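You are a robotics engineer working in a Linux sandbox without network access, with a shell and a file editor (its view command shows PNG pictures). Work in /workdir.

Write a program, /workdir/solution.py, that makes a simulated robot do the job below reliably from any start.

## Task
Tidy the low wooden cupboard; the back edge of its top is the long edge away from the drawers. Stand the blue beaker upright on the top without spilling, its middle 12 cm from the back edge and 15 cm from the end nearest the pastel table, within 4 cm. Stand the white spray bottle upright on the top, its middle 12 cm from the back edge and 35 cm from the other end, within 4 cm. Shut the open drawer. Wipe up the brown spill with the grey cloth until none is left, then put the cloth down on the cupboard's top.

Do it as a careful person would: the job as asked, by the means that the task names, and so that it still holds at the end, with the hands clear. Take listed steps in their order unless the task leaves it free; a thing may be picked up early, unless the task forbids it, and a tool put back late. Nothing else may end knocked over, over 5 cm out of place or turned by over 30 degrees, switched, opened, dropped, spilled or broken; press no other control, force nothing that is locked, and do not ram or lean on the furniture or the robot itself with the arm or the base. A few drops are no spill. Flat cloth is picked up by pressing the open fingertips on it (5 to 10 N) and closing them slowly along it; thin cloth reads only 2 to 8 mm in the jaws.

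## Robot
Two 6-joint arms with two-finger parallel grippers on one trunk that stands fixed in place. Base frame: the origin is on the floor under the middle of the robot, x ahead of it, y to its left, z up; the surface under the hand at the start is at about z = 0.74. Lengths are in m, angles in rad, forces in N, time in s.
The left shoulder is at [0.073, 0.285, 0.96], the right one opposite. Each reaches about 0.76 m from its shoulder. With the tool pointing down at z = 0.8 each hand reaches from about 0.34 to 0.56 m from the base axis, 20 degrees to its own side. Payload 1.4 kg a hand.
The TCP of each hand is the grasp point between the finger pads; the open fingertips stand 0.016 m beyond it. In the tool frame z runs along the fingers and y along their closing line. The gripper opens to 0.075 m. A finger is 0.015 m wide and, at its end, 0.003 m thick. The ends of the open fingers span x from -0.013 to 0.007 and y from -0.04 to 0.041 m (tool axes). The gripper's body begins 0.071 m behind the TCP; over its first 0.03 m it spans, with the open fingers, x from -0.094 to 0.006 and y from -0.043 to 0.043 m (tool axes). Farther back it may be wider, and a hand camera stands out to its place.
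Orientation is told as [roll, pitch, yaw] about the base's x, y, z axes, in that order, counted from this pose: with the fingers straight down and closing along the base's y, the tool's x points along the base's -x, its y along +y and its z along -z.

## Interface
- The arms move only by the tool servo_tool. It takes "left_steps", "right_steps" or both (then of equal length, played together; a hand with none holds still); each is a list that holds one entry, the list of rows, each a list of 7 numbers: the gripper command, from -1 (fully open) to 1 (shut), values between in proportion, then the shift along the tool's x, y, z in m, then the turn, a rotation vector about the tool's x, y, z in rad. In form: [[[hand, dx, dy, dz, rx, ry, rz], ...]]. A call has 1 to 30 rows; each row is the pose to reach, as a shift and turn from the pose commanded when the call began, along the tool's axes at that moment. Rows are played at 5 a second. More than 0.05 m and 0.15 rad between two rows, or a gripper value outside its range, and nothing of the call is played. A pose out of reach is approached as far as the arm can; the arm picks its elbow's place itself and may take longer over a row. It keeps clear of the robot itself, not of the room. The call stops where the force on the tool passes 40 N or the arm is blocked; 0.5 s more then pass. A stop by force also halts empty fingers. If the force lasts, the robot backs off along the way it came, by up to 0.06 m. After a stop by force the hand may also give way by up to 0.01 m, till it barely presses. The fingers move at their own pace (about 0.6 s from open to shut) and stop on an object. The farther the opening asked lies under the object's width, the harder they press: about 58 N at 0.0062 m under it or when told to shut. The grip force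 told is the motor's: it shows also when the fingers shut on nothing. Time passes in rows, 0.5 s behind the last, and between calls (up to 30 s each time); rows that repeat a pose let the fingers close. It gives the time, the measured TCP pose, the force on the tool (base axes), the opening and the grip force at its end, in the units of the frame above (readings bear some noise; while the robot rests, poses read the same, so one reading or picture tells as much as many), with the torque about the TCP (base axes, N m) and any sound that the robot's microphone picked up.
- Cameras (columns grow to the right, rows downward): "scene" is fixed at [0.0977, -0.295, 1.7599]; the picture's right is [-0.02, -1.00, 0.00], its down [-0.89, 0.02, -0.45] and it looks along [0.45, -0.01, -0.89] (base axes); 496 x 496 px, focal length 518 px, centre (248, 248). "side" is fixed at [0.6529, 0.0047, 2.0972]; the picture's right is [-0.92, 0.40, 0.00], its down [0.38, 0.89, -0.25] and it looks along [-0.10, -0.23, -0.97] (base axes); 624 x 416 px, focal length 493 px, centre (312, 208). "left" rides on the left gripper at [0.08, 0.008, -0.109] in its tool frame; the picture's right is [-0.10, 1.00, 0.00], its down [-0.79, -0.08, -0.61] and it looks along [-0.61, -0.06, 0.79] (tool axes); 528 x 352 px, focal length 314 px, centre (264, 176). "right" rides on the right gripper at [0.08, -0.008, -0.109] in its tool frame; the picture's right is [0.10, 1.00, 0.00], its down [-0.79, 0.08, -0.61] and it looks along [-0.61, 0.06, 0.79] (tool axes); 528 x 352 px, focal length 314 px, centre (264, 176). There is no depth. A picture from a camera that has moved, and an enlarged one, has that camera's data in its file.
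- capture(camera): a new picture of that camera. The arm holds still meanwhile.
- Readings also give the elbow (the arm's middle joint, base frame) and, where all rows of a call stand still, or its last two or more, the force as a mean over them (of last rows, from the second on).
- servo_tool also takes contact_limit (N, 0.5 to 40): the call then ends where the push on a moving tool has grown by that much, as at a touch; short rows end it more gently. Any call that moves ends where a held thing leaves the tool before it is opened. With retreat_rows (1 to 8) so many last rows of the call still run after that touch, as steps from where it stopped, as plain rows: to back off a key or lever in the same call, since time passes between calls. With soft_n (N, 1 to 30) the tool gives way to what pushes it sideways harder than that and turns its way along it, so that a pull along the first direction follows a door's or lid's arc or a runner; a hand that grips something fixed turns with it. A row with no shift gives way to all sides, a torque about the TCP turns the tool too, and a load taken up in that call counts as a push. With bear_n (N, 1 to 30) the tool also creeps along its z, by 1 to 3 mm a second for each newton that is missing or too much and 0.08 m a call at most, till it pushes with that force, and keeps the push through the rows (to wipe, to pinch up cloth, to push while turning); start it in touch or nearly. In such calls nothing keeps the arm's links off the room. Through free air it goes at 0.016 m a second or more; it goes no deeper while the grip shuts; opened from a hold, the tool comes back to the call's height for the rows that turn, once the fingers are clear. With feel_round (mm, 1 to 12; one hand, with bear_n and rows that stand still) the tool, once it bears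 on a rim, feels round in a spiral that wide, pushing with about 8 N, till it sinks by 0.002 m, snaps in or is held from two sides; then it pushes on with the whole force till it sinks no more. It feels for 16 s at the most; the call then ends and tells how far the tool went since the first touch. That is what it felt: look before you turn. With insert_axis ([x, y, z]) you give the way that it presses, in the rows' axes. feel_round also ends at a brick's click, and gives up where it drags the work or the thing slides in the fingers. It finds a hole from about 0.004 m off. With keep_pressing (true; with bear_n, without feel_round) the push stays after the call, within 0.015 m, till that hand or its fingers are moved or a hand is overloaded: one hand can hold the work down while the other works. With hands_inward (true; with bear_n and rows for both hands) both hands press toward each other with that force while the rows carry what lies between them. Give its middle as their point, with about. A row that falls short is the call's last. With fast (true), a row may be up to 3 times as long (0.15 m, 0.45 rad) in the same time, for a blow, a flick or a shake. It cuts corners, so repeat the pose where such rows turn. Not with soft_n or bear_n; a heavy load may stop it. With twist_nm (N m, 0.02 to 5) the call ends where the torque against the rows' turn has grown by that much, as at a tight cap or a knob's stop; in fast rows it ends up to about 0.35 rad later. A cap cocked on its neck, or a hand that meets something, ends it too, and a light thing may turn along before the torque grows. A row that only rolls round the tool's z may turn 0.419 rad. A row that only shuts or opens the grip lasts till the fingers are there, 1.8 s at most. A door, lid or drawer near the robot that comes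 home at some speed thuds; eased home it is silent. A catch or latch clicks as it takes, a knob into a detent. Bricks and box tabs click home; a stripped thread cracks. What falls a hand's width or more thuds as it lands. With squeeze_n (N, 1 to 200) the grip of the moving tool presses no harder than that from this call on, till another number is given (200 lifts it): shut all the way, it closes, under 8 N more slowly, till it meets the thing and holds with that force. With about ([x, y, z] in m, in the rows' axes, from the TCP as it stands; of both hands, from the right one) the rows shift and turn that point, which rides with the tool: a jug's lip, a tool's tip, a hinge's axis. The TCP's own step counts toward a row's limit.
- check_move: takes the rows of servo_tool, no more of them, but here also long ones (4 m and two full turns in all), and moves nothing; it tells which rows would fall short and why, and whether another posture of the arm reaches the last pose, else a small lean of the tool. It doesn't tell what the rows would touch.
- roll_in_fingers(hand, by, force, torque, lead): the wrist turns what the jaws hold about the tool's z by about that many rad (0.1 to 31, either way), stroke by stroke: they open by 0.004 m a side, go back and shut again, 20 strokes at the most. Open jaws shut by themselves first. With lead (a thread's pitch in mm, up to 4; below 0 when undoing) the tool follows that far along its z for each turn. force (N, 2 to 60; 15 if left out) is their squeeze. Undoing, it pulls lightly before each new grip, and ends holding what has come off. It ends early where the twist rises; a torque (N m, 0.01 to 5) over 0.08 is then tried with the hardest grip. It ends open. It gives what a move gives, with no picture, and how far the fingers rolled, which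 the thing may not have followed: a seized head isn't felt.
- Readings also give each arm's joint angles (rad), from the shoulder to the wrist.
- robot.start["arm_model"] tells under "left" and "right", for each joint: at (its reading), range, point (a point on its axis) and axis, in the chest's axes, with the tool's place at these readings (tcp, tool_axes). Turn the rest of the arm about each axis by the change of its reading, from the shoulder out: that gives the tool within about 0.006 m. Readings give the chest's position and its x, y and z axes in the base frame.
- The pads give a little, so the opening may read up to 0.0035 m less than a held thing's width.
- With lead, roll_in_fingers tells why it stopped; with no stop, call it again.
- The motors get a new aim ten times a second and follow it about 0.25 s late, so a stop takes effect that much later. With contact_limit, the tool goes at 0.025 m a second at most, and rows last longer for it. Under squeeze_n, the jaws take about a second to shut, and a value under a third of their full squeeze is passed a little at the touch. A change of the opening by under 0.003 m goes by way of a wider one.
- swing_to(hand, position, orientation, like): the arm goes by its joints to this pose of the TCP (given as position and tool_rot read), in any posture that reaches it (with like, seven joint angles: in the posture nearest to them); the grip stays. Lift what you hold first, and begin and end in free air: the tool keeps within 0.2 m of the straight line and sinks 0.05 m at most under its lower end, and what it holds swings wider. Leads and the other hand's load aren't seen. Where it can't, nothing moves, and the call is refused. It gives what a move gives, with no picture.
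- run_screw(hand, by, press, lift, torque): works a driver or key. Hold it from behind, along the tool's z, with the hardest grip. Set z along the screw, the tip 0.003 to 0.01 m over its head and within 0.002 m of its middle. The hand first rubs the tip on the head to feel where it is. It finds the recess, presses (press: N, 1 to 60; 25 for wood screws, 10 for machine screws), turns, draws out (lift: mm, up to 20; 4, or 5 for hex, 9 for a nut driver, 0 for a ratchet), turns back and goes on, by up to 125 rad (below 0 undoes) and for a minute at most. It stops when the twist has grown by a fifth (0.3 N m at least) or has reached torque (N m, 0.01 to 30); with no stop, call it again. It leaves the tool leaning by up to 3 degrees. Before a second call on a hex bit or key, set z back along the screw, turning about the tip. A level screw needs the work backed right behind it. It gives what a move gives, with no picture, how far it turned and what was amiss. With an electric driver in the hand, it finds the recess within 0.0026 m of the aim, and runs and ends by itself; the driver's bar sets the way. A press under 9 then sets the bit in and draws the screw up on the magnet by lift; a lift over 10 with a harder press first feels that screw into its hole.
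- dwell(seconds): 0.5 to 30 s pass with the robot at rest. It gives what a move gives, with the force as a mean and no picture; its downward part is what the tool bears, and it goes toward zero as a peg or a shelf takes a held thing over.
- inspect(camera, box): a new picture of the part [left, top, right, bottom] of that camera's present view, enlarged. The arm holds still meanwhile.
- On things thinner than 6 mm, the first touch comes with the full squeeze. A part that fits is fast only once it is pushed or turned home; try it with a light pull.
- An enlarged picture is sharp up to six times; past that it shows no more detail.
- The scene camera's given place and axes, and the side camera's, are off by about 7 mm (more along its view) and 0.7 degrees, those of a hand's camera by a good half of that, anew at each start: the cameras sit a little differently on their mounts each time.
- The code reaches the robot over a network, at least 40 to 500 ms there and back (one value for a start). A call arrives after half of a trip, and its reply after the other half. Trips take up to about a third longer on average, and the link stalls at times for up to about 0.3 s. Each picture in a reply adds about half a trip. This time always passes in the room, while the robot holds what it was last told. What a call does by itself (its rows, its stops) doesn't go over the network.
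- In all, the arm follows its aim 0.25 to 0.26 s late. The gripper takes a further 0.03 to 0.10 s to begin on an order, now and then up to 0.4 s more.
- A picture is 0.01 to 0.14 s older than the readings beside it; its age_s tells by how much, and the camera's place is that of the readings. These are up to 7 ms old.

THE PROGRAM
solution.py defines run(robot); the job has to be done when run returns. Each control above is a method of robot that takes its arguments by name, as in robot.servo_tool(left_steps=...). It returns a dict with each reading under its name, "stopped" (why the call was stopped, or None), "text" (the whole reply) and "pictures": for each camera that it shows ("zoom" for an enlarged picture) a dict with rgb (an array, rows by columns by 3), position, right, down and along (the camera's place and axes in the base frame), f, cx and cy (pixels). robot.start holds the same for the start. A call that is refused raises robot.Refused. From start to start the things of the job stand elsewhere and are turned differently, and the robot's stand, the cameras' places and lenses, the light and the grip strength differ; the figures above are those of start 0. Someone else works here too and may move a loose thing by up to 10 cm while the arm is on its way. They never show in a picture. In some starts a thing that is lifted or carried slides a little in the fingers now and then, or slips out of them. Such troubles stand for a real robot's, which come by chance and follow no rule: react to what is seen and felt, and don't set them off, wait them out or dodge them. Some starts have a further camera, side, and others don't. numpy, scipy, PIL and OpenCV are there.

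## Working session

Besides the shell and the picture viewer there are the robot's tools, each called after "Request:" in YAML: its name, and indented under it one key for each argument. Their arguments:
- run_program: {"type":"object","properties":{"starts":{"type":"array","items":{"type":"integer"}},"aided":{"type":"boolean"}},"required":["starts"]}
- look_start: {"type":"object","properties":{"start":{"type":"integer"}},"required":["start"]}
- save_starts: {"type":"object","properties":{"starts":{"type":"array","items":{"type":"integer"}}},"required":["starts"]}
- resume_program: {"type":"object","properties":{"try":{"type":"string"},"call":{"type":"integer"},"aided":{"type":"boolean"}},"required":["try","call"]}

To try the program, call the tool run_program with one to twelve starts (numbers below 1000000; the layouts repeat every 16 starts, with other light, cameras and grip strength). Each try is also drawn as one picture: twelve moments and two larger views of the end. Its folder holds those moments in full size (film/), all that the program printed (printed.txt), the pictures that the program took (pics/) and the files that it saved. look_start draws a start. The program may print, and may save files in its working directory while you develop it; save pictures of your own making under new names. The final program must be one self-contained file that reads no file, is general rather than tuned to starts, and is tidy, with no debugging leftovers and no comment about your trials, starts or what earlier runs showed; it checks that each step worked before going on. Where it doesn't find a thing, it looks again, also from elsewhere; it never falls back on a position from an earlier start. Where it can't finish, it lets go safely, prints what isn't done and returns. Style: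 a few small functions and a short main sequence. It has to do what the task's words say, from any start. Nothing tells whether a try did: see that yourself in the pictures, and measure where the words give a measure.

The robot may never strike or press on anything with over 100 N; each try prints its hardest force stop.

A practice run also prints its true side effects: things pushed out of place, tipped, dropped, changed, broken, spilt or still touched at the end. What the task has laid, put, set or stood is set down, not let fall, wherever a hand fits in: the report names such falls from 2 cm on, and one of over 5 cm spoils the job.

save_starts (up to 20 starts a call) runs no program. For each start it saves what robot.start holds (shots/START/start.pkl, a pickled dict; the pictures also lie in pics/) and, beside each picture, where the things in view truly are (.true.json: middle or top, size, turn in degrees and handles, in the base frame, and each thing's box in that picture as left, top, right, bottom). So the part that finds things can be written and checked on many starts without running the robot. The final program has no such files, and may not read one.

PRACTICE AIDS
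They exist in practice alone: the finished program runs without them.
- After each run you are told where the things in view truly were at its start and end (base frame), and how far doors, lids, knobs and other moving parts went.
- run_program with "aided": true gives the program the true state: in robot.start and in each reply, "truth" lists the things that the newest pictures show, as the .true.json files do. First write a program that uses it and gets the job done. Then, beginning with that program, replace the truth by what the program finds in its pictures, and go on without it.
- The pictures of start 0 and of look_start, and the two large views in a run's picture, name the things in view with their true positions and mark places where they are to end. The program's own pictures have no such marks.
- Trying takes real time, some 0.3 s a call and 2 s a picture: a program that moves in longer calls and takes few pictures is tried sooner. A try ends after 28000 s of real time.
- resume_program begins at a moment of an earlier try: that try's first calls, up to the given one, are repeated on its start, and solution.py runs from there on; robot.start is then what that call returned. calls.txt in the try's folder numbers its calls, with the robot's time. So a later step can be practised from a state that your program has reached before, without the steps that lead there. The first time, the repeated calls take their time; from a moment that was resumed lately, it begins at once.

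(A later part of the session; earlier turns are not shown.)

```bash
cd /workdir/dev; cat p1_model.py p2_arm.py
```

```text
"""Tidy the low cupboard: stand the beaker and the spray bottle at their places, shut the drawer, wipe up the spill.

Things are found by fitting their shapes to the pictures. Moves are planned with a model of the soft arms.
Each step is repeated until a fresh picture shows it done; see STEPS and run at the end.
"""
from collections import namedtuple
from functools import partial
from itertools import product

import cv2
import numpy as np
from scipy.spatial.transform import Rotation

UP = np.array([0.0, 0.0, 1.0])
TOP = 0.74                                    # height of the cupboard's top
END, BACK, FRONT = 0.45, 0.235, -0.235        # its edges in its own frame: x to the right, y to the back
DRAWER_HIGH = 0.48                            # height of the drawer's upper edge


class Trouble(Exception):
    """A step did not work out."""


# ---------------------------------------------------------------- poses (4 x 4, base frame)

def pose(position, yaw=0.0):
    return tool_pose(position, yaw, np.pi)


def tool_pose(position, yaw, tilt, roll=0.0):
    """The fingers lean out from straight down by tilt, toward the heading yaw."""
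    angles = np.stack(np.broadcast_arrays(yaw, np.pi - tilt, roll), -1)
    result = np.tile(np.eye(4), angles.shape[:-1] + (1, 1))
    result[..., :3, :3] = Rotation.from_euler('ZYZ', angles).as_matrix()
    result[..., :3, 3] = position
    return result


def place(frame, points):
    origin = frame[:3, 3] if frame.ndim == 2 else frame[:, None, :3, 3]
    return np.asarray(points, float) @ frame[..., :3, :3].swapaxes(-1, -2) + origin


def local(frame, points):
    return (np.asarray(points, float) - frame[:3, 3]) @ frame[:3, :3]


def shifted(frame, shift):
    result = frame.copy()
    result[..., :3, 3] += shift
    return result


def turned(frame, pivot, spins):
    """A frame turned about a point by each of the rotation vectors."""
    result = pose(pivot, np.zeros(len(spins)))
    result[:, :3, :3] = Rotation.from_rotvec(spins).as_matrix()
    return result @ shifted(frame, -pivot)


def apart(one, other):
    return np.linalg.norm(one[:3, 3] - other[:3, 3])


def heading(angle):
    return np.stack([np.cos(angle), np.sin(angle), 0 * angle], -1)


def bearing(vector):
    return np.arctan2(vector[1], vector[0])


def between(start, end):
    """Closely spaced poses on the straight way from start to end."""
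    shift = end[:3, 3] - start[:3, 3]
    spin = Rotation.from_matrix(end[:3, :3] @ start[:3, :3].T).as_rotvec()
    count = int(max(np.linalg.norm(shift) / 0.004, np.linalg.norm(spin) / 0.015)) + 2
    parts = np.linspace(0, 1, count)[:, None]
    way = np.tile(start, (count, 1, 1))
    way[:, :3, :3] = Rotation.from_rotvec(parts * spin).as_matrix() @ start[:3, :3]
    way[:, :3, 3] += parts * shift
    return way


def through(*corners):
    return np.concatenate([between(a, b) for a, b in zip(corners, corners[1:])])


# ---------------------------------------------------------------- the arm's model
# A posture is (yaw, shoulder, elbow, wrist pitch, wrist bend, roll), alike for both arms.

SHOULDER = {'left': np.array([0.06, 0.3, 0.96]), 'right': np.array([0.06, -0.3, 0.96])}
HUB, UPPER, FORE, KINK, WRIST, HAND, CRANK = 0.02, 0.264, 0.2522, 0.2402, 0.074, 0.1663, 0.044
LOWEST = np.array([-2.5, -1.45, KINK + 0.2, -1.48, -1.45, -1.98])
HIGHEST = np.array([2.5, 2.0, 2.95, 1.48, 1.45, 1.98])
STIFFNESS = np.array([80.0, 80.0, 80.0, 10.0, 10.0, 10.0])    # N m per rad
BODY_BALLS = np.array([[-0.044, 0, -0.125, 0.034], [-0.085, 0, -0.09, 0.022], [0.085, 0, -0.117, 0.02],
                       [0.05, 0, -0.118, 0.012], [0.015, 0, -0.118, 0.012]]
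                      + [[x, y, -0.075, 0.017] for x in (-0.008, -0.044, -0.08) for y in (-0.03, 0, 0.03)])
FINGER_BALLS = np.array([[0, 0.002, 0.01, 0.007], [-0.002, 0.004, -0.008, 0.009], [-0.016, 0.004, -0.008, 0.009],
                         [-0.004, 0.009, -0.03, 0.012], [-0.036, 0.009, -0.03, 0.012], [-0.007, 0.014, -0.053, 0.015],
                         [-0.044, 0.014, -0.053, 0.015], [-0.08, 0.008, -0.055, 0.013]])


def forward(side, postures):
    """The tool poses of postures, and balls (x, y, z, radius) that cover the arm's links."""
    yaw, shoulder, elbow, pitch, bend, roll = np.atleast_2d(postures).T[..., None]
    out, across = heading(yaw[:, 0]), heading(yaw[:, 0] + np.pi / 2)

    def link(angle):
        return np.sin(angle) * out + np.cos(angle) * UP

    root = SHOULDER[side] + HUB * out
    knee = root + UPPER * link(shoulder)
    wrist = knee + FORE * link(shoulder + elbow - KINK)
    along, under = link(shoulder + elbow + pitch), link(shoulder + elbow + pitch + np.pi / 2)
    centre = wrist + WRIST * along
    z = np.cos(bend) * along + np.sin(bend) * across
    x = np.cos(roll) * under + np.sin(roll) * np.cross(z, under)
    tools = np.tile(np.eye(4), (len(z), 1, 1))
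    tools[:, :3] = np.stack([x, np.cross(z, x), z, centre + HAND * z + CRANK * x], -1)
    bracket = knee + 0.06 * link(shoulder + elbow - np.pi / 2)
    balls = [(root + t * (knee - root), 0.035) for t in (0.5, 0.75)] + [(knee, 0.05)]
    balls += [(bracket + t * (wrist - bracket), 0.042) for t in np.linspace(0, 1, 6)]
    balls += [(centre, 0.04), (centre - 0.055 * under, 0.04)]
    return tools, np.stack([np.column_stack([c, np.full(len(c), r)]) for c, r in balls], 1)


def inverse(side, tools):
    """The postures for tool poses; for those out of reach, the elbow is stretched."""
    x, _, z, position = np.reshape(tools, (-1, 4, 4))[:, :3].transpose(2, 0, 1)
    centre = position - HAND * z - CRANK * x - SHOULDER[side]
    yaw = bearing(centre.T)
    out, across = heading(yaw), heading(yaw + np.pi / 2)
    lean = (np.arctan2((z * out).sum(1), z[:, 2]) + 1) % (2 * np.pi) - 1
    far, high = (centre * out).sum(1) - HUB - WRIST * np.sin(lean), centre[:, 2] - WRIST * np.cos(lean)
    cosine = (far ** 2 + high ** 2 - UPPER ** 2 - FORE ** 2) / (2 * UPPER * FORE)
    fold = np.arccos(np.clip(cosine, -1, 1))
    shoulder = np.arctan2(far, high) - np.arctan2(FORE * np.sin(fold), UPPER + FORE * cosine)
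    under = np.cos(lean)[:, None] * out - np.sin(lean)[:, None] * UP
    roll = np.arctan2((x * np.cross(z, under)).sum(1), (x * under).sum(1))
    bend = np.arcsin(np.clip((z * across).sum(1), -1, 1))
    return np.column_stack([yaw, shoulder, fold + KINK, lean - shoulder - fold - KINK, bend, roll])


def slack(postures):
    """How far the nearest joint is from its limit."""
    return np.minimum(postures - LOWEST, HIGHEST - postures).min(-1)


def outreach(postures):
    """How far the wrist lies ahead of the shoulder's upright axis; near that axis the arm does not follow its rows."""
    _, shoulder, elbow, pitch, _, _ = postures.T
    return HUB + UPPER * np.sin(shoulder) + FORE * np.sin(shoulder + elbow - KINK) + WRIST * np.sin(shoulder + elbow + pitch)


def jacobian(side, postures):
    tips = np.stack([forward(side, postures + 1e-4 * joint)[0][:, :3, 3] for joint in np.eye(7, 6)], -1)
    return (tips[..., :-1] - tips[..., -1:]) / 1e-4


def give(side, postures, force):
    """How far the soft joints yield to a force on the tool."""
    return np.asarray(force, float) @ jacobian(side, postures) / STIFFNESS


def hardness(side, postures, direction):
    """The force per metre with which the tool resists a shift in this direction."""
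    levers = jacobian(side, postures)
    return np.linalg.norm(np.linalg.inv(levers / STIFFNESS @ levers.swapaxes(1, 2) + 1e-7 * np.eye(3)) @ direction, axis=1)


def arm_balls(side, postures, gap, fingers=True):
    """Balls that cover the arm and its hand, for each posture."""
    tools, links = forward(side, postures)
    finger = FINGER_BALLS[FINGER_BALLS[:, 2] < (1 if fingers else -0.05)] + [0, gap / 2, 0, 0]
    hand = np.tile(np.vstack([BODY_BALLS, finger, finger * [1, -1, 1, 1]]), (len(tools), 1, 1))
    hand[..., :3] = hand[..., :3] @ tools[:, :3, :3].transpose(0, 2, 1) + tools[:, None, :3, 3]
    return np.concatenate([links, hand], 1)


# ---------------------------------------------------------------- keeping clear
# An obstacle is (frame, lowest corner, highest corner).

ROOMY = 0.055                                 # the clearance that a travelling arm keeps where it can
TRUNK = [(np.eye(4), (-0.08, -0.425, 0.805), (0.17, 0.425, 0.855)),
         (np.eye(4), (-0.09, -0.09, 0.0), (0.09, 0.09, 0.81)),
         (np.eye(4), (-0.075, -0.04, 0.85), (0.005, 0.04, 1.6))]


def furniture(top, drawer):
    """The cupboard with its handles and drawer, and the bounds of the free room around it."""
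    high = DRAWER_HIGH - TOP
    return [(top, (-END, FRONT, -TOP), (END, BACK, 0)),
            (top, (-0.055, FRONT - 0.048, -0.22), (0.055, FRONT, -0.04)),
            (top, (-END, FRONT - drawer, -TOP), (END, FRONT, high)),
            (top, (-0.095, FRONT - drawer - 0.048, -0.37), (0.095, FRONT, -0.35)),
            (top, (-2, -2, -TOP), (-END - 0.2, 2, 2)),
            (top, (-2, BACK + 0.2, -TOP), (2, 2, 2)),
            (top, (END + 0.15, -2, -TOP), (2, 2, 0.2))]


def clearance(balls, obstacles):
    """For each posture's balls, the least distance to any obstacle."""
    least = np.full(balls.shape[:-1], np.inf)
    for frame, low, high in obstacles:
        points = local(frame, balls[..., :3])
        outside = np.maximum(low - points, points - high)
        least = np.minimum(least, np.linalg.norm(np.maximum(outside, 0), axis=-1) + np.minimum(outside.max(-1), 0))
    return (least - balls[..., 3]).min(-1)


def sweep(start, end, step=0.05):
    return np.linspace(start, end, int(np.abs(end - start).max() / step) + 2)


def eased(posture, room, rng):
    """Postures that lead from this one straight out of a tight place; room gives each ball's clearance."""
    way = [posture]
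    while len(way) < 20 and room(way[-1]).min() < ROOMY:
        tries = np.clip(way[-1] + rng.normal(0, 0.012, (300, 6)), LOWEST, HIGHEST)
        way.append(tries[np.argsort(np.exp(-room(tries) / 0.01).sum(1))[:30]].mean(0))
    return way


def route(start, end, free, rng):
    """Corner postures of a free way from start to end: two trees grow toward each other."""
    trees = ([[start]], [[end]])
    target = end
    for turn in range(1500):
        tips = []
        for tree in trees if turn % 2 else trees[::-1]:
            branch = min(tree, key=lambda b: np.abs(b[-1] - target).sum())
            line = sweep(branch[-1], target)
            target = line[max(np.argmin(np.append(free(line), False)) - 1, 0)]
            tips.append(branch + [target])
            tree.append(tips[-1])
        if np.allclose(tips[0][-1], tips[1][-1]):
            first, second = tips if turn % 2 else tips[::-1]
            return shortened(first + second[::-1], free)
        target = np.clip(rng.uniform(-0.3, 1.3) * (end - start) + start + rng.normal(0, 0.7, 6), LOWEST + 0.1, HIGHEST - 0.1)
    raise Trouble('no free way for the arm')


def shortened(corners, free):
    line = np.concatenate([sweep(a, b, 0.2) for a, b in zip(corners, corners[1:])])
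    kept = [0]
    while kept[-1] < len(line) - 1:
        ends = range(len(line) - 1, kept[-1] + 1, -1)
        kept.append(next((k for k in ends if free(sweep(line[kept[-1]], line[k])).all()), kept[-1] + 1))
    return line[kept]


# ---------------------------------------------------------------- moving

OPEN = 0.075
TIP = np.array([0.007, 0.0, 0.016])           # the fingers' foremost corner, in the tool's frame


class Cell:
    """The robot, its newest readings, and what is known of the room."""

    def __init__(self, robot):
        self.robot, self.reply = robot, robot.start
        self.rng = np.random.default_rng(0)
        self.top, self.things = None, {}
        self.drawer, self.pushes, self.latched = 0.0, 0, False
        self.spill = self.stains = self.cloth_place = None
        self.arms = [Arm(self, side) for side in SHOULDER]

    def picture(self, camera):
        reply = self.robot.capture(camera=camera)
        note(self, camera, reply['pictures'][camera], reply)  #DBG
        return reply['pictures'][camera]

    def boxes(self, but=None):
        return [(frame, *bounds(name)) for name, frame in self.things.items() if name != but]


class Arm:
    """One arm. Its joints are soft, so it is told to go beyond where it shall be."""

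    def __init__(self, cell, side):
        self.cell, self.side, self.gap, self.parked = cell, side, OPEN, False
        self.told, self.trim = self.posture, np.zeros(6)
        self.offset = np.zeros(3)             # from where the scene camera sees a place to where this arm reads it
        self.aim = self.told  #DBG

    def reading(self, name):
        return self.cell.reply[f'{self.side}_{name}']

    @property
    def tool(self):
        result = pose(self.reading('position'))
        result[:3, :3] = Rotation.from_euler('xyz', self.reading('tool_rot')).as_matrix() * [-1, 1, -1]
        return result

    @property
    def posture(self):
        joints, sign = self.reading('joint angles'), 1 if self.side == 'right' else -1
        return np.array([sign * joints[0], joints[1], joints[3], joints[4], sign * (np.pi / 2 - joints[5]), sign * joints[6]])

    def as_read(self, boxes):
        return [(shifted(frame, self.offset), low, high) for frame, low, high in boxes]

    def obstacles(self, but=None):
        cell = self.cell
        other = next(arm for arm in cell.arms if arm is not self)
        frame = pose(SHOULDER[other.side], other.posture[0])
        centres = local(frame, arm_balls(other.side, other.posture, OPEN)[0, :, :3])
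        room = self.as_read(cell.boxes(but) + furniture(cell.top, cell.drawer))
        return room + TRUNK + [(frame, centres.min(0) - 0.05, centres.max(0) + 0.05)]

    def send(self, rows, gaps):
        """Command up to 30 postures in one call; False if the robot stopped on the way."""
        steps = np.linalg.inv(forward(self.side, self.told)[0]) @ forward(self.side, rows)[0]
        table = np.column_stack([np.clip(1 - 2 * np.broadcast_to(gaps, len(rows)) / OPEN, -1, 1), steps[:, :3, 3],
                                 Rotation.from_matrix(steps[:, :3, :3]).as_rotvec()])
        self.cell.reply = self.cell.robot.servo_tool(**{self.side + '_steps': [table.tolist()]})
        self.show(self.told, rows, self.aim, '')  #DBG
        self.told = self.posture if self.cell.reply['stopped'] else rows[-1]
        return not self.cell.reply['stopped']

    def play(self, postures, step=0.03, force=(0, 0, 0)):
        """Go through postures that begin with the present one; False if the robot stopped on the way."""
        self.aim = postures[-1]  #DBG
        told = postures + self.trim + give(self.side, postures, force)
        told = thinned(self.side, told + np.linspace(1, 0, len(told))[:, None] * (self.told - told[0]), step)
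        return all(self.send(told[first:first + 30], self.gap) for first in range(0, len(told), 30))

    def stroke(self, start, *legs, force=np.zeros(3), gaps=None):
        """One call of legs (pose, force to exert, rows); the aim leads the hand by what the joints yield."""
        rows = []
        for end, push, count in legs:
            way = between(start, end)
            for part in np.arange(1, count + 1) / count:
                posture = inverse(self.side, way[round(part * (len(way) - 1))])
                rows.append((posture + self.trim + give(self.side, posture, force + part * (push - force)))[0])
            start, force = end, push
        self.aim = posture[0]  #DBG
        return self.send(np.array(rows), self.gap if gaps is None else gaps)

    def move(self, *corners, step=0.02):
        if not self.play(inverse(self.side, through(self.tool, *corners)), step):
            raise Trouble(f'the {self.side} arm was stopped: {self.cell.reply["stopped"]}')

    def settle(self, target, within=0.003, step=0.02):
        """Move to a pose, and make up for how far the joints stay behind."""
        for attempt in range(4):
            if apart(self.tool, target) > within:
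                self.trim += 0.8 * bool(attempt) * (inverse(self.side, target)[0] - self.posture)
                self.move(target, step=step)

    def relax(self):
        """Stop pushing."""
        self.play(inverse(self.side, between(self.tool, self.tool)))

    def press(self, way, direction, limit):
        """Follow a way, pushing harder where held up, until the force passes the limit; True if a catch clicks first."""
        depth, force = way[:, :3, 3] @ direction, 0
        while force <= limit:
            before = self.tool[:3, 3] @ direction
            aim = way[min(np.searchsorted(depth, before + 0.012), len(way) - 1)]
            self.play(inverse(self.side, between(self.tool, aim)), 0.008, force * direction)
            if 'click' in str(self.cell.reply.get('heard')):
                return True
            if 'leant' in self.cell.reply['text']:
                raise Trouble(f'the {self.side} arm leans on something')
            if self.tool[:3, 3] @ direction - before < 0.004:
                force += 3
        return False

    def rub(self, target, force):
        """Slide to a pose, pressing down, and make up for how far friction holds the hand back."""
        for attempt in range(2):
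            missing = (target - self.tool)[:3, 3] * (1, 1, 0)
            if np.linalg.norm(missing) > 0.008:
                way = between(self.tool, shifted(target, attempt * missing))
                self.play(inverse(self.side, way), 0.02, force * (0.4 * missing / np.linalg.norm(missing) - UP))

    def grip(self, gap):
        self.gap = gap
        self.send([self.told], gap)
        return self.reading('finger_gap')

    def travel(self, goal, gap=OPEN):
        """Go to a posture, well clear of everything."""
        self.gap, self.parked = gap, False
        obstacles, rng = self.obstacles(), self.cell.rng

        def room(postures):
            return clearance(arm_balls(self.side, postures, gap)[:, :, None], obstacles)

        leave, arrive = (eased(end, room, rng) for end in (self.posture, goal))
        ends = np.array([leave[-1], arrive[-1]])
        tight, folded = room(ends).min(1) - 0.003, min(*outreach(ends) - 0.01, 0.1)

        def free(postures):
            gone = np.abs(postures[:, None] - ends).max(-1)
            needed = np.minimum((tight + 0.06 * np.maximum(gone - 0.15, 0)).min(1), ROOMY)
            return (room(postures).min(1) > needed) & (outreach(postures) > folded)

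        corners = [*leave, *route(*ends, free, rng), *arrive[::-1]]
        self.told, self.trim = self.posture, np.zeros(6)
        if not self.play(np.concatenate([sweep(a, b, 0.005) for a, b in zip(corners, corners[1:])])):
            raise Trouble(f'the {self.side} arm was stopped: {self.cell.reply["stopped"]}')

    def show(self, before, rows, goal, tag):  #DBG
        r = self.cell.reply  #DBG
        err = (1000 * (self.tool[:3, 3] - forward(self.side, goal)[0][0, :3, 3])).round()  #DBG
        MOVES.append((self.side, before, np.array(rows), goal, self.posture, None, self.reading('force'), self.reading('moment'), r['stopped']))  #DBG
        say('   ', self.side[0], len(rows), 't', r['time'], self.reading('position'), 'err', err, 'F', self.reading('force'), 'gap', self.reading('finger_gap'), 'q', self.posture.round(2), 'lag', (1000 * (self.posture - rows[-1])).round(), tag or '', r['stopped'] or '', [l for l in r['text'].split('\n') if not l.startswith(('left', 'right', 'chest', 'time'))] or '')  #DBG


def thinned(side, postures, step):
    """Evenly spread postures of a dense way, no farther apart than a row may be."""
    way = forward(side, postures)[0]
    shifts = np.linalg.norm(np.diff(way[:, :3, 3], axis=0), axis=1)
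    turns = Rotation.from_matrix(way[1:, :3, :3] @ way[:-1, :3, :3].transpose(0, 2, 1)).magnitude()
    length = np.append(0, np.cumsum(np.maximum(shifts, 0.3 * turns) / step + 1e-9))
    marks = np.linspace(0, length[-1], int(length[-1]) + 2)[1:]
    return np.column_stack([np.interp(marks, length, joint) for joint in postures.T])


def best(value, low, high, rng, count=400, rounds=8):
    """The highest value and its parameters between low and high: sampled, then narrowed down."""
    tried = rng.uniform(low, high, (4 * count, len(low)))
    values = value(tried)
    for spread in np.geomspace(0.1, 0.004, rounds):
        order = np.argsort(-values)[:max(count // 15, 10)]
        base, one, other = tried[rng.choice(order, (3, count))]
        fresh = np.clip(base + 0.6 * (one - other) + rng.normal(0, spread, base.shape) * np.subtract(high, low), low, high)
        tried, values = np.vstack([tried[order], fresh]), np.append(values[order], value(fresh))
    return values.max(), tried[values.argmax()]


def way_room(side, ways, gap, obstacles, fingers=True):
    """For each way (poses in a row), the least clearance along it; far below zero where it is out of reach."""
    postures = inverse(side, ways).reshape(len(ways), -1, 6)
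    room = slack(postures).min(1)
    room[np.abs(np.diff(postures, axis=1)).max((1, 2), initial=0) > 1.2] = -9
    good = room > 0
    room -= 1
    if good.any():
        balls = arm_balls(side, postures[good].reshape(-1, 6), gap, fingers)
        room[good] = clearance(balls, obstacles).reshape(good.sum(), -1).min(1)
    return room


def cramped(side, ways, gap, obstacles, margin):
    """For each way, how much nearer than the margin its poses come to the obstacles."""
    room = way_room(side, ways.reshape(-1, 1, 4, 4), gap, obstacles).reshape(len(ways), -1).min(1)
    return np.maximum(margin - room, 0)


def tip_at(position, yaw, tilt, roll=0.0):
    """The tool pose that has the fingers' foremost corner at this position."""
    result = tool_pose(position, yaw, tilt, roll)
    result[..., :3, 3] -= result[..., :3, :3] @ TIP
    return result
```

```bash
cd /workdir/dev; cat p3_see.py p4_look.py
```

```text
# ---------------------------------------------------------------- seeing
# A thing's shape is a list of convex parts (colour, corner points); the bottle's nozzle points along its x.

def rings(*levels):
    """Corner points of a round part; a level is (height, half length, half width)."""
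    around = heading(np.linspace(0, 2 * np.pi, 28, endpoint=False))
    return np.vstack([around * [long, wide, 0] + height * UP for height, long, wide in levels])


def slab(half, *profile):
    return np.array([[x, y, z] for x, z in profile for y in (-half, half)])


BODY = np.array([[0.0, 0.052, 0.028], [0.097, 0.0535, 0.029], [0.113, 0.05, 0.0273], [0.137, 0.038, 0.021],
                 [0.165, 0.0223, 0.0197], [0.184, 0.014, 0.0137], [0.21, 0.0135, 0.0135]])
TRIGGER = slab(0.006, (0.037, 0.202), (0.044, 0.202), (0.0465, 0.221), (0.04, 0.245), (0.032, 0.245))
HEEL = slab(0.012, (-0.041, 0.232), (-0.031, 0.226), (-0.018, 0.24), (-0.023, 0.268), (-0.033, 0.262))
SHAPES = {
    'beaker': [('blue', rings((0, 0.04, 0.04), (0.13, 0.0445, 0.0445)))],
    'bottle': [('white', rings(*pair)) for pair in zip(BODY, BODY[1:])] + [
        ('orange', rings((0.21, 0.0163, 0.0163), (0.228, 0.0163, 0.0163))),
        ('orange', rings((0.228, 0.01, 0.01), (0.24, 0.01, 0.01))),
        ('white', slab(0.012, (-0.023, 0.24), (0.01, 0.241), (0.043, 0.249), (0.043, 0.27), (-0.023, 0.268))),
        ('orange', slab(0.008, (0.043, 0.25), (0.0575, 0.25), (0.0575, 0.266), (0.043, 0.266))),
        ('orange', TRIGGER), ('white', HEEL)],
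    'sponge': [('green', slab(0.03, (-0.045, 0.008), (0.045, 0.008), (0.045, 0.03), (-0.045, 0.03)))]}
YAWS = {'beaker': [0.0], 'bottle': np.arange(16) * np.pi / 8, 'sponge': np.arange(8) * np.pi / 8}
CELL = 0.0015
FLAT = np.moveaxis(np.mgrid[-END:END:CELL, FRONT + 0.01:BACK:CELL, 0:1][..., 0], 0, -1)    # points all over the top


def bounds(name):
    points = np.vstack([points for _, points in SHAPES[name]])
    return points.min(0), points.max(0)


def grid(xs, ys, step):
    """Points of a level grid over these ranges."""
    return np.mgrid[xs[0]:xs[1]:step, ys[0]:ys[1]:step, 0:1].reshape(3, -1).T


def project(picture, points):
    seen = np.asarray(points) - picture['position']
    depth = np.maximum(seen @ picture['along'], 0.01)
    return np.stack([picture['cx'] - 0.5 + picture['f'] * (seen @ picture['right']) / depth,
                     picture['cy'] - 0.5 + picture['f'] * (seen @ picture['down']) / depth], -1)


def sample(picture, image, points):
    """An image's values where rows of points show in the picture; nan outside it."""
    return cv2.remap(image, np.float32(project(picture, points)), None, cv2.INTER_LINEAR, borderValue=[np.nan] * 3)


def blur(image, pixels):
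    return cv2.GaussianBlur(image, (0, 0), pixels)


def ramp(values, low, high):
    return np.clip((values - low) / (high - low), 0, 1)


def logs(picture):
    return np.log(blur(np.float32(picture['rgb']), 0.8) + 8)


def colours(picture):
    """For each colour, how much every pixel looks like it, from 0 to 1."""
    red, green, blue = logs(picture).transpose(2, 0, 1)
    lit = ramp(green, 3.2, 3.9)
    return {'wood': np.exp(-((red - green - 0.16) / 0.13) ** 4 - ((green - blue - 0.26) / 0.17) ** 4) * ramp(green, 3.9, 4.8),
            'blue': ramp(blue - red, -0.05, 0.25) * ramp(blue - green, -0.3, -0.12) * lit,
            'green': ramp(green - np.maximum(red, blue), 0.05, 0.25) * lit,
            'orange': ramp(red - blue, 0.5, 1.3) * ramp(red, 4.0, 4.9),
            'white': ramp(blue - np.abs(red - blue - 0.06), 3.9, 5.4)}


def outline(picture, shape, frame, spacing):
    """The colour edges that a thing shows: for each colour, points and their outward directions in its frame."""
    canvas, hulls = np.full(picture['rgb'].shape[:2], -1, np.float32), {}
    eye = local(frame, picture['position'])
    for part in np.argsort([-np.linalg.norm(points.mean(0) - eye) for _, points in shape]):
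        pixels = np.int32(16 * project(picture, place(frame, shape[part][1])))
        hulls[part] = cv2.convexHull(pixels, returnPoints=False)[:, 0]
        cv2.fillConvexPoly(canvas, pixels[hulls[part]], int(part), shift=4)
    names, edges = np.array([colour for colour, _ in shape] + ['']), {}
    pixel = np.linalg.norm(eye) / picture['f']
    for part, hull in hulls.items():
        loop = shape[part][1][np.append(hull, hull[0])]
        length = np.append(0, np.cumsum(np.linalg.norm(np.diff(loop, axis=0), axis=1)))
        marks = np.arange(0, length[-1], spacing)
        points, ahead = (np.column_stack([np.interp(marks + lead, length, axis) for axis in loop.T]) for lead in (0, 1e-5))
        out = np.cross(ahead - points, points - eye)
        out /= np.linalg.norm(out, axis=1, keepdims=True)
        sides = place(frame, [points - 2 * pixel * out, points + 2 * pixel * out])
        x, y = np.int32(project(picture, sides) + 0.5).transpose(2, 0, 1)
        inner, outer = np.int32(canvas[np.clip(y, 0, canvas.shape[0] - 1), np.clip(x, 0, canvas.shape[1] - 1)])
        within = ((x > 8) & (y > 8) & (x < canvas.shape[1] - 8) & (y < canvas.shape[0] - 8)).all(0)
        shown = within & (inner == part) & (names[outer] != names[part])
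        edges.setdefault(shape[part][0], []).extend(np.stack([points, out], 1)[shown])
    return {colour: np.array(pairs) for colour, pairs in edges.items() if pairs}


def contrast(picture, maps, edges, frames, rim):
    """For each frame, how much more the colours show a rim's width inside the edges than outside them.

    White in shade can be darker than what lies behind it, so its edges count either way."""
    total = np.zeros(len(frames))
    for colour, pairs in edges.items():
        inner, outer = (sample(picture, maps[colour], place(frames, pairs[:, 0] + side * pairs[:, 1])) for side in (-rim, rim))
        step = np.nan_to_num(inner - outer)
        total += (np.maximum(step, -0.8 * step) if colour == 'white' else step).sum(1)
    return total / max(sum(map(len, edges.values())), 30)


def softened(picture, maps, point, rim):
    pixels = 0.7 * rim * picture['f'] / np.linalg.norm(point - picture['position'])
    return {colour: blur(image, pixels) for colour, image in maps.items()}


def top_edges():
    """The back edge and the ends of the top: wood lies inside them and none beyond."""
    points = np.vstack([np.linspace((-END, BACK, 0), (END, BACK, 0), 40)]
                       + [np.linspace((x, FRONT, 0), (x, BACK, 0), 20) for x in (-END, END)])
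    return {'wood': np.stack([points, np.repeat([(0, 1, 0), (-1, 0, 0), (1, 0, 0)], (40, 20, 20), 0)], 1)}


def find_top(picture, rng):
    """The frame of the cupboard's top, which has its drawers toward the robot, and how well it fits."""
    face, maps = grid((-0.4, 0.4), (-0.2, 0.2), 0.08), colours(picture)
    found, span = np.array([0.4, 0.0, 0.0]), np.array([0.6, 1.0, 1.2])

    def frames(p):
        return pose(np.column_stack([p[:, :2], np.full(len(p), TOP)]), np.arctan2(p[:, 1], p[:, 0]) - np.pi / 2 + p[:, 2])

    def value(p):
        covered = np.nan_to_num(sample(picture, soft['wood'], place(frames(p), face))).mean(1)
        return contrast(picture, soft, top_edges(), frames(p), rim) + 20 * rim * covered

    for rim, count in ((0.03, 1500), (0.012, 500), (0.004, 200)):
        soft = softened(picture, maps, TOP * UP, rim)
        match, found = best(value, found - span, found + span, rng, count)
        span = np.array([4, 4, 6]) * rim
    return frames(found[None])[0], match


def aligned(picture, top, span, rng):
    """A picture with its camera turned by up to span, so that it shows the top in its known place; None if it does not."""
    maps, turn = colours(picture), np.zeros(3)

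    def value(p):
        return contrast(picture, soft, top_edges(), turned(top, picture['position'], p), rim) - 0.04 * ((p / span) ** 2).sum(1)

    for rim, reach in ((0.012, span), (0.004, span / 4)):
        soft = softened(picture, maps, top[:3, 3], rim)
        match, turn = best(value, turn - reach, turn + reach, rng)
    say('aligned', round(match, 2), np.degrees(turn).round(1))  #DBG
    if match > 0.08:
        undo = Rotation.from_rotvec(-turn)
        return {**picture, **{axis: undo.apply(np.array(picture[axis])) for axis in ('right', 'down', 'along')}}


def search(picture, name, top):
    """The frame on the cupboard's top in which a thing shows best, roughly."""
    soft, tried = softened(picture, colours(picture), top[:3, 3], 0.007), []
    shifts = grid((-0.11, 0.11), (-0.12, 0.12), 0.008) @ top[:3, :3].T
    for middle in place(top, grid((-0.33, 0.34), (-0.12, 0.13), 0.22)):
        for yaw in YAWS[name]:
            frames = pose(middle + shifts, np.full(len(shifts), bearing(top[:3, 0]) + yaw))
            edges = outline(picture, SHAPES[name], pose(middle, bearing(top[:3, 0]) + yaw), 0.008)
            values = contrast(picture, soft, edges, frames, 0.007)
            tried.append((values.max(), frames[values.argmax()]))
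    return max(tried, key=lambda pair: pair[0])[1]


def fit(picture, name, frame, spans, rng, pivot):
    """The frame near this one (by spans of shift, and of turn about the pivot) that fits a picture, and how well."""
    maps, spans, found = colours(picture), np.array(spans) + 1e-9, np.zeros(6)

    def frames(p):
        return shifted(turned(frame, pivot, p[:, 3:]), p[:, :3])

    def value(p):
        return contrast(picture, soft, edges, frames(p), rim) - 0.01 * ((p / spans) ** 2).sum(1)

    for rim, reach in ((0.006, 1.0), (0.003, 0.6), (0.0015, 0.3), (0.0015, 0.15)):
        soft = softened(picture, maps, pivot, rim)
        edges = outline(picture, SHAPES[name], frames(found[None])[0], 0.002)
        match, found = best(value, found - reach * spans, found + reach * spans, rng, 200, 14)
    return frames(found[None])[0], match


def drawer_gap(picture, top):
    """How far the drawer stands out, if its grey inside shows behind its wooden front."""
    gaps, across = np.mgrid[0.03:0.25:0.002, -0.38:0.38:0.01]
    red, _, blue = logs(picture).transpose(2, 0, 1)
    rims = np.stack([across, FRONT - gaps, np.full_like(gaps, DRAWER_HIGH - TOP)], -1)
    inside, front = (sample(picture, red - blue, place(top, rims + (0, back, 0))) for back in (0.03, 0.01))
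    edge = (ramp(np.nan_to_num(front - inside), 0, 0.5) * (inside < 0.25)).mean(1)
    say('drawer edge', edge.max(), gaps[edge.argmax(), 0])  #DBG
    if edge.max() > 0.18:
        return gaps[edge.argmax(), 0]


def flat_view(picture, top, boxes):
    """The colours at the points of FLAT, against that of the wood; nan where one of the boxes stands in the way."""
    image = logs(picture)
    for frame, low, high in boxes:
        corners = place(frame, list(product(*zip(np.subtract(low, 0.015), np.add(high, 0.015)))))
        if ((corners - picture['position']) @ picture['along']).min() > 0.03:
            cv2.fillConvexPoly(image, cv2.convexHull(np.int32(project(picture, corners))), [np.nan] * 3)
    view = sample(picture, image, place(top, FLAT))
    return view - np.nanmedian(view, (0, 1))


def patches(mask, least):
    """The parts of a mask over FLAT that are at least so many points wide."""
    return cv2.morphologyEx(np.uint8(mask), cv2.MORPH_OPEN, np.ones((least, least))) > 0


def grown(mask, margin):
    return cv2.dilate(np.uint8(mask), np.ones((2 * round(margin / CELL) + 1,) * 2)) > 0


def cloth_depth(view):
    """For each point of FLAT, how far it lies inside the grey cloth."""
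    grey = (view[..., 0] - view[..., 2] < -0.18) & (view[..., 1] > -0.9)
    solid = cv2.morphologyEx(cv2.medianBlur(np.uint8(grey), 7), cv2.MORPH_CLOSE, np.ones((17, 17)))
    return CELL * cv2.distanceTransform(np.pad(solid, 1), cv2.DIST_L2, 5)[1:-1, 1:-1]


def puddle(view):
    """Which points of FLAT are browner and darker than the wood."""
    return patches((view[..., 0] - view[..., 2] > 0.22) & (view[..., 2] < -0.35), 7)


def stands_out(image, by):
    """Which points of FLAT exceed those close around them by so much; a soft shadow does not."""
    levels = np.uint8(np.clip(128 + 20 * np.nan_to_num(image) / by, 0, 255))
    return patches(np.int16(levels) - cv2.medianBlur(levels, 21) >= 20, 3) & np.isfinite(image)


def stains(view):
    """Which points of FLAT are a little browner or much darker than the wood around them."""
    return stands_out(view[..., 0] - view[..., 2], 0.045) | stands_out(-view[..., 2], 0.3) | puddle(view)


# ---------------------------------------------------------------- looking

# Postures, but for the yaw.
FOLDED, HELD_OUT, LOOKOUT = (-0.75, 2.0, 0.75, 0, 0), (1.0, 1.6, -1.0, 0, 0), (-0.3, 1.7, 1.35, 0, 0)


def hidden(picture, balls, points):
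    """For each posture's balls, the share of the points that they hide from a camera."""
    rays = points - picture['position']
    rays /= np.linalg.norm(rays, axis=1, keepdims=True)
    centres = balls[..., :3] - picture['position']
    misses = (centres ** 2).sum(-1)[..., None] - (centres @ rays.T) ** 2
    return (misses < (balls[..., 3:] + 0.02) ** 2).any(-2).mean(-1)


def park(cell):
    """Rest the arms, folded or else held out low, clear of everything and where they hide least from the scene camera."""
    points = np.vstack([place(cell.top, np.mgrid[-END:END:19j, FRONT:BACK:9j, 0:0.15:2j].reshape(3, -1).T),
                        *(place(frame, np.linspace(low, high, 60)) for frame, low, high in cell.boxes())])
    postures = np.array([(yaw, *bends) for bends in (FOLDED, HELD_OUT) for yaw in np.linspace(-2.2, 2.2, 23)])
    for arm in cell.arms:
        if not arm.parked:
            balls = arm_balls(arm.side, postures, OPEN)
            cost = (hidden(cell.robot.start['pictures']['scene'], balls, points) + (clearance(balls, arm.obstacles()) < 0.06)
                    + 0.004 * np.abs(postures[:, 0] - arm.posture[0]) + 0.15 * (postures[:, 1] > 0))
            arm.travel(postures[cost.argmin()])
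            arm.parked = True


def close_up(cell, points):
    """An enlarged picture of the part of the scene that shows these points."""
    picture = cell.robot.start['pictures']['scene']
    pixels, size = project(picture, points), picture['rgb'].shape[1::-1]
    box = [*np.clip(pixels.min(0), 0, np.subtract(size, 20)), *np.clip(pixels.max(0), 20, size)]
    reply = cell.robot.inspect(camera='scene', box=[int(edge) for edge in box])
    note(cell, 'zoom', reply['pictures']['zoom'], reply)  #DBG
    return reply['pictures']['zoom']


def views(cell):
    """Pictures of the cupboard's top from one place after another, each with how far its camera may be turned off."""
    yield cell.picture('scene'), 0
    if 'side' in cell.robot.start['pictures']:
        yield cell.picture('side'), 0.025
    targets = place(cell.top, [(END - 0.15, 0, 0), (0.15 - END, 0, 0)])
    for arm, target in sorted(product(cell.arms, targets), key=lambda pair: np.linalg.norm(pair[1] - SHOULDER[pair[0].side])):
        posture = np.array([bearing(target - SHOULDER[arm.side]), *LOOKOUT])
        if slack(posture) > 0 and clearance(arm_balls(arm.side, posture, OPEN), arm.obstacles()) > 0.05:
            arm.travel(posture)
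            picture = cell.picture(arm.side)
            park(cell)
            yield picture, 0.12


def find(cell, name, finder):
    """What the finder makes out in the first view that shows it."""
    for picture, span in views(cell):
        picture = aligned(picture, cell.top, span, cell.rng) if span else picture
        found = picture and finder(cell, picture)
        if found is not None:
            return found
    raise Trouble(f'the {name} is not to be seen')


def open_view(cell, picture):
    """The colours over the top, but for where the robot or a thing stands in the way."""
    balls = np.vstack([arm_balls(arm.side, arm.posture, OPEN)[0] for arm in cell.arms])
    arms = [(pose(ball[:3]), [-0.7 * ball[3]] * 3, [0.7 * ball[3]] * 3) for ball in balls]
    return flat_view(picture, cell.top, cell.boxes() + TRUNK[:1] + arms)


def spot(cell, picture, name):
    """Note and return a thing's frame, if the picture shows it standing on the top."""
    rough = search(picture, name, cell.top)
    frame, match = fit(picture, name, rough, (0.015, 0.015, 0, 0, 0, 0.3), cell.rng, rough[:3, 3])
    say('spot', name, round(match, 2), local(cell.top, frame[:3, 3]))  #DBG
    if match > 0.14:
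        cell.things[name] = frame
        return frame


def spot_all(cell, picture):
    for name in SHAPES:
        spot(cell, picture, name)


def survey(cell, picture):
    """Note where the cupboard, its drawer and the things on it are; True if the cupboard shows well."""
    top, match = find_top(picture, cell.rng)
    if match > 0.15 or cell.top is None:
        cell.top = top
        cell.drawer = drawer_gap(picture, top) or cell.drawer
        spot_all(cell, picture)
    return match > 0.15


def sees_cupboard(cell):
    return any(survey(cell, picture) for picture, _ in views(cell))


def sight(arm, name, span):
    """A thing's frame as this arm reads places, from the hand's camera; the scene tells if the thing has been moved."""
    cell, known = arm.cell, arm.cell.things[name]
    spot(cell, cell.picture('scene'), name)
    picture = cell.picture(arm.side)
    for seen in [cell.things[name], known] if apart(cell.things[name], known) > 0.015 else [known]:
        frame = shifted(seen, arm.offset)
        pivot = frame[:3, 3] + GRASPS[name].height * UP
        fitted, match = fit(picture, name, frame, (span, span, span, 0.12, 0.12, 0.2), cell.rng, pivot)
        offset = arm.offset + place(fitted, local(frame, pivot)) - pivot
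        say('sight', name, round(match, 2), offset - arm.offset, np.degrees(Rotation.from_matrix(fitted[:3, :3] @ frame[:3, :3].T).as_rotvec()).round(1), 'MOVED' * (seen is not known))  #DBG
        if match > 0.14 and np.linalg.norm(offset) < 0.065:
            cell.things[name], arm.offset = seen, offset
            return shifted(seen, offset)
    raise Trouble(f'the {name} is not where it was')
```

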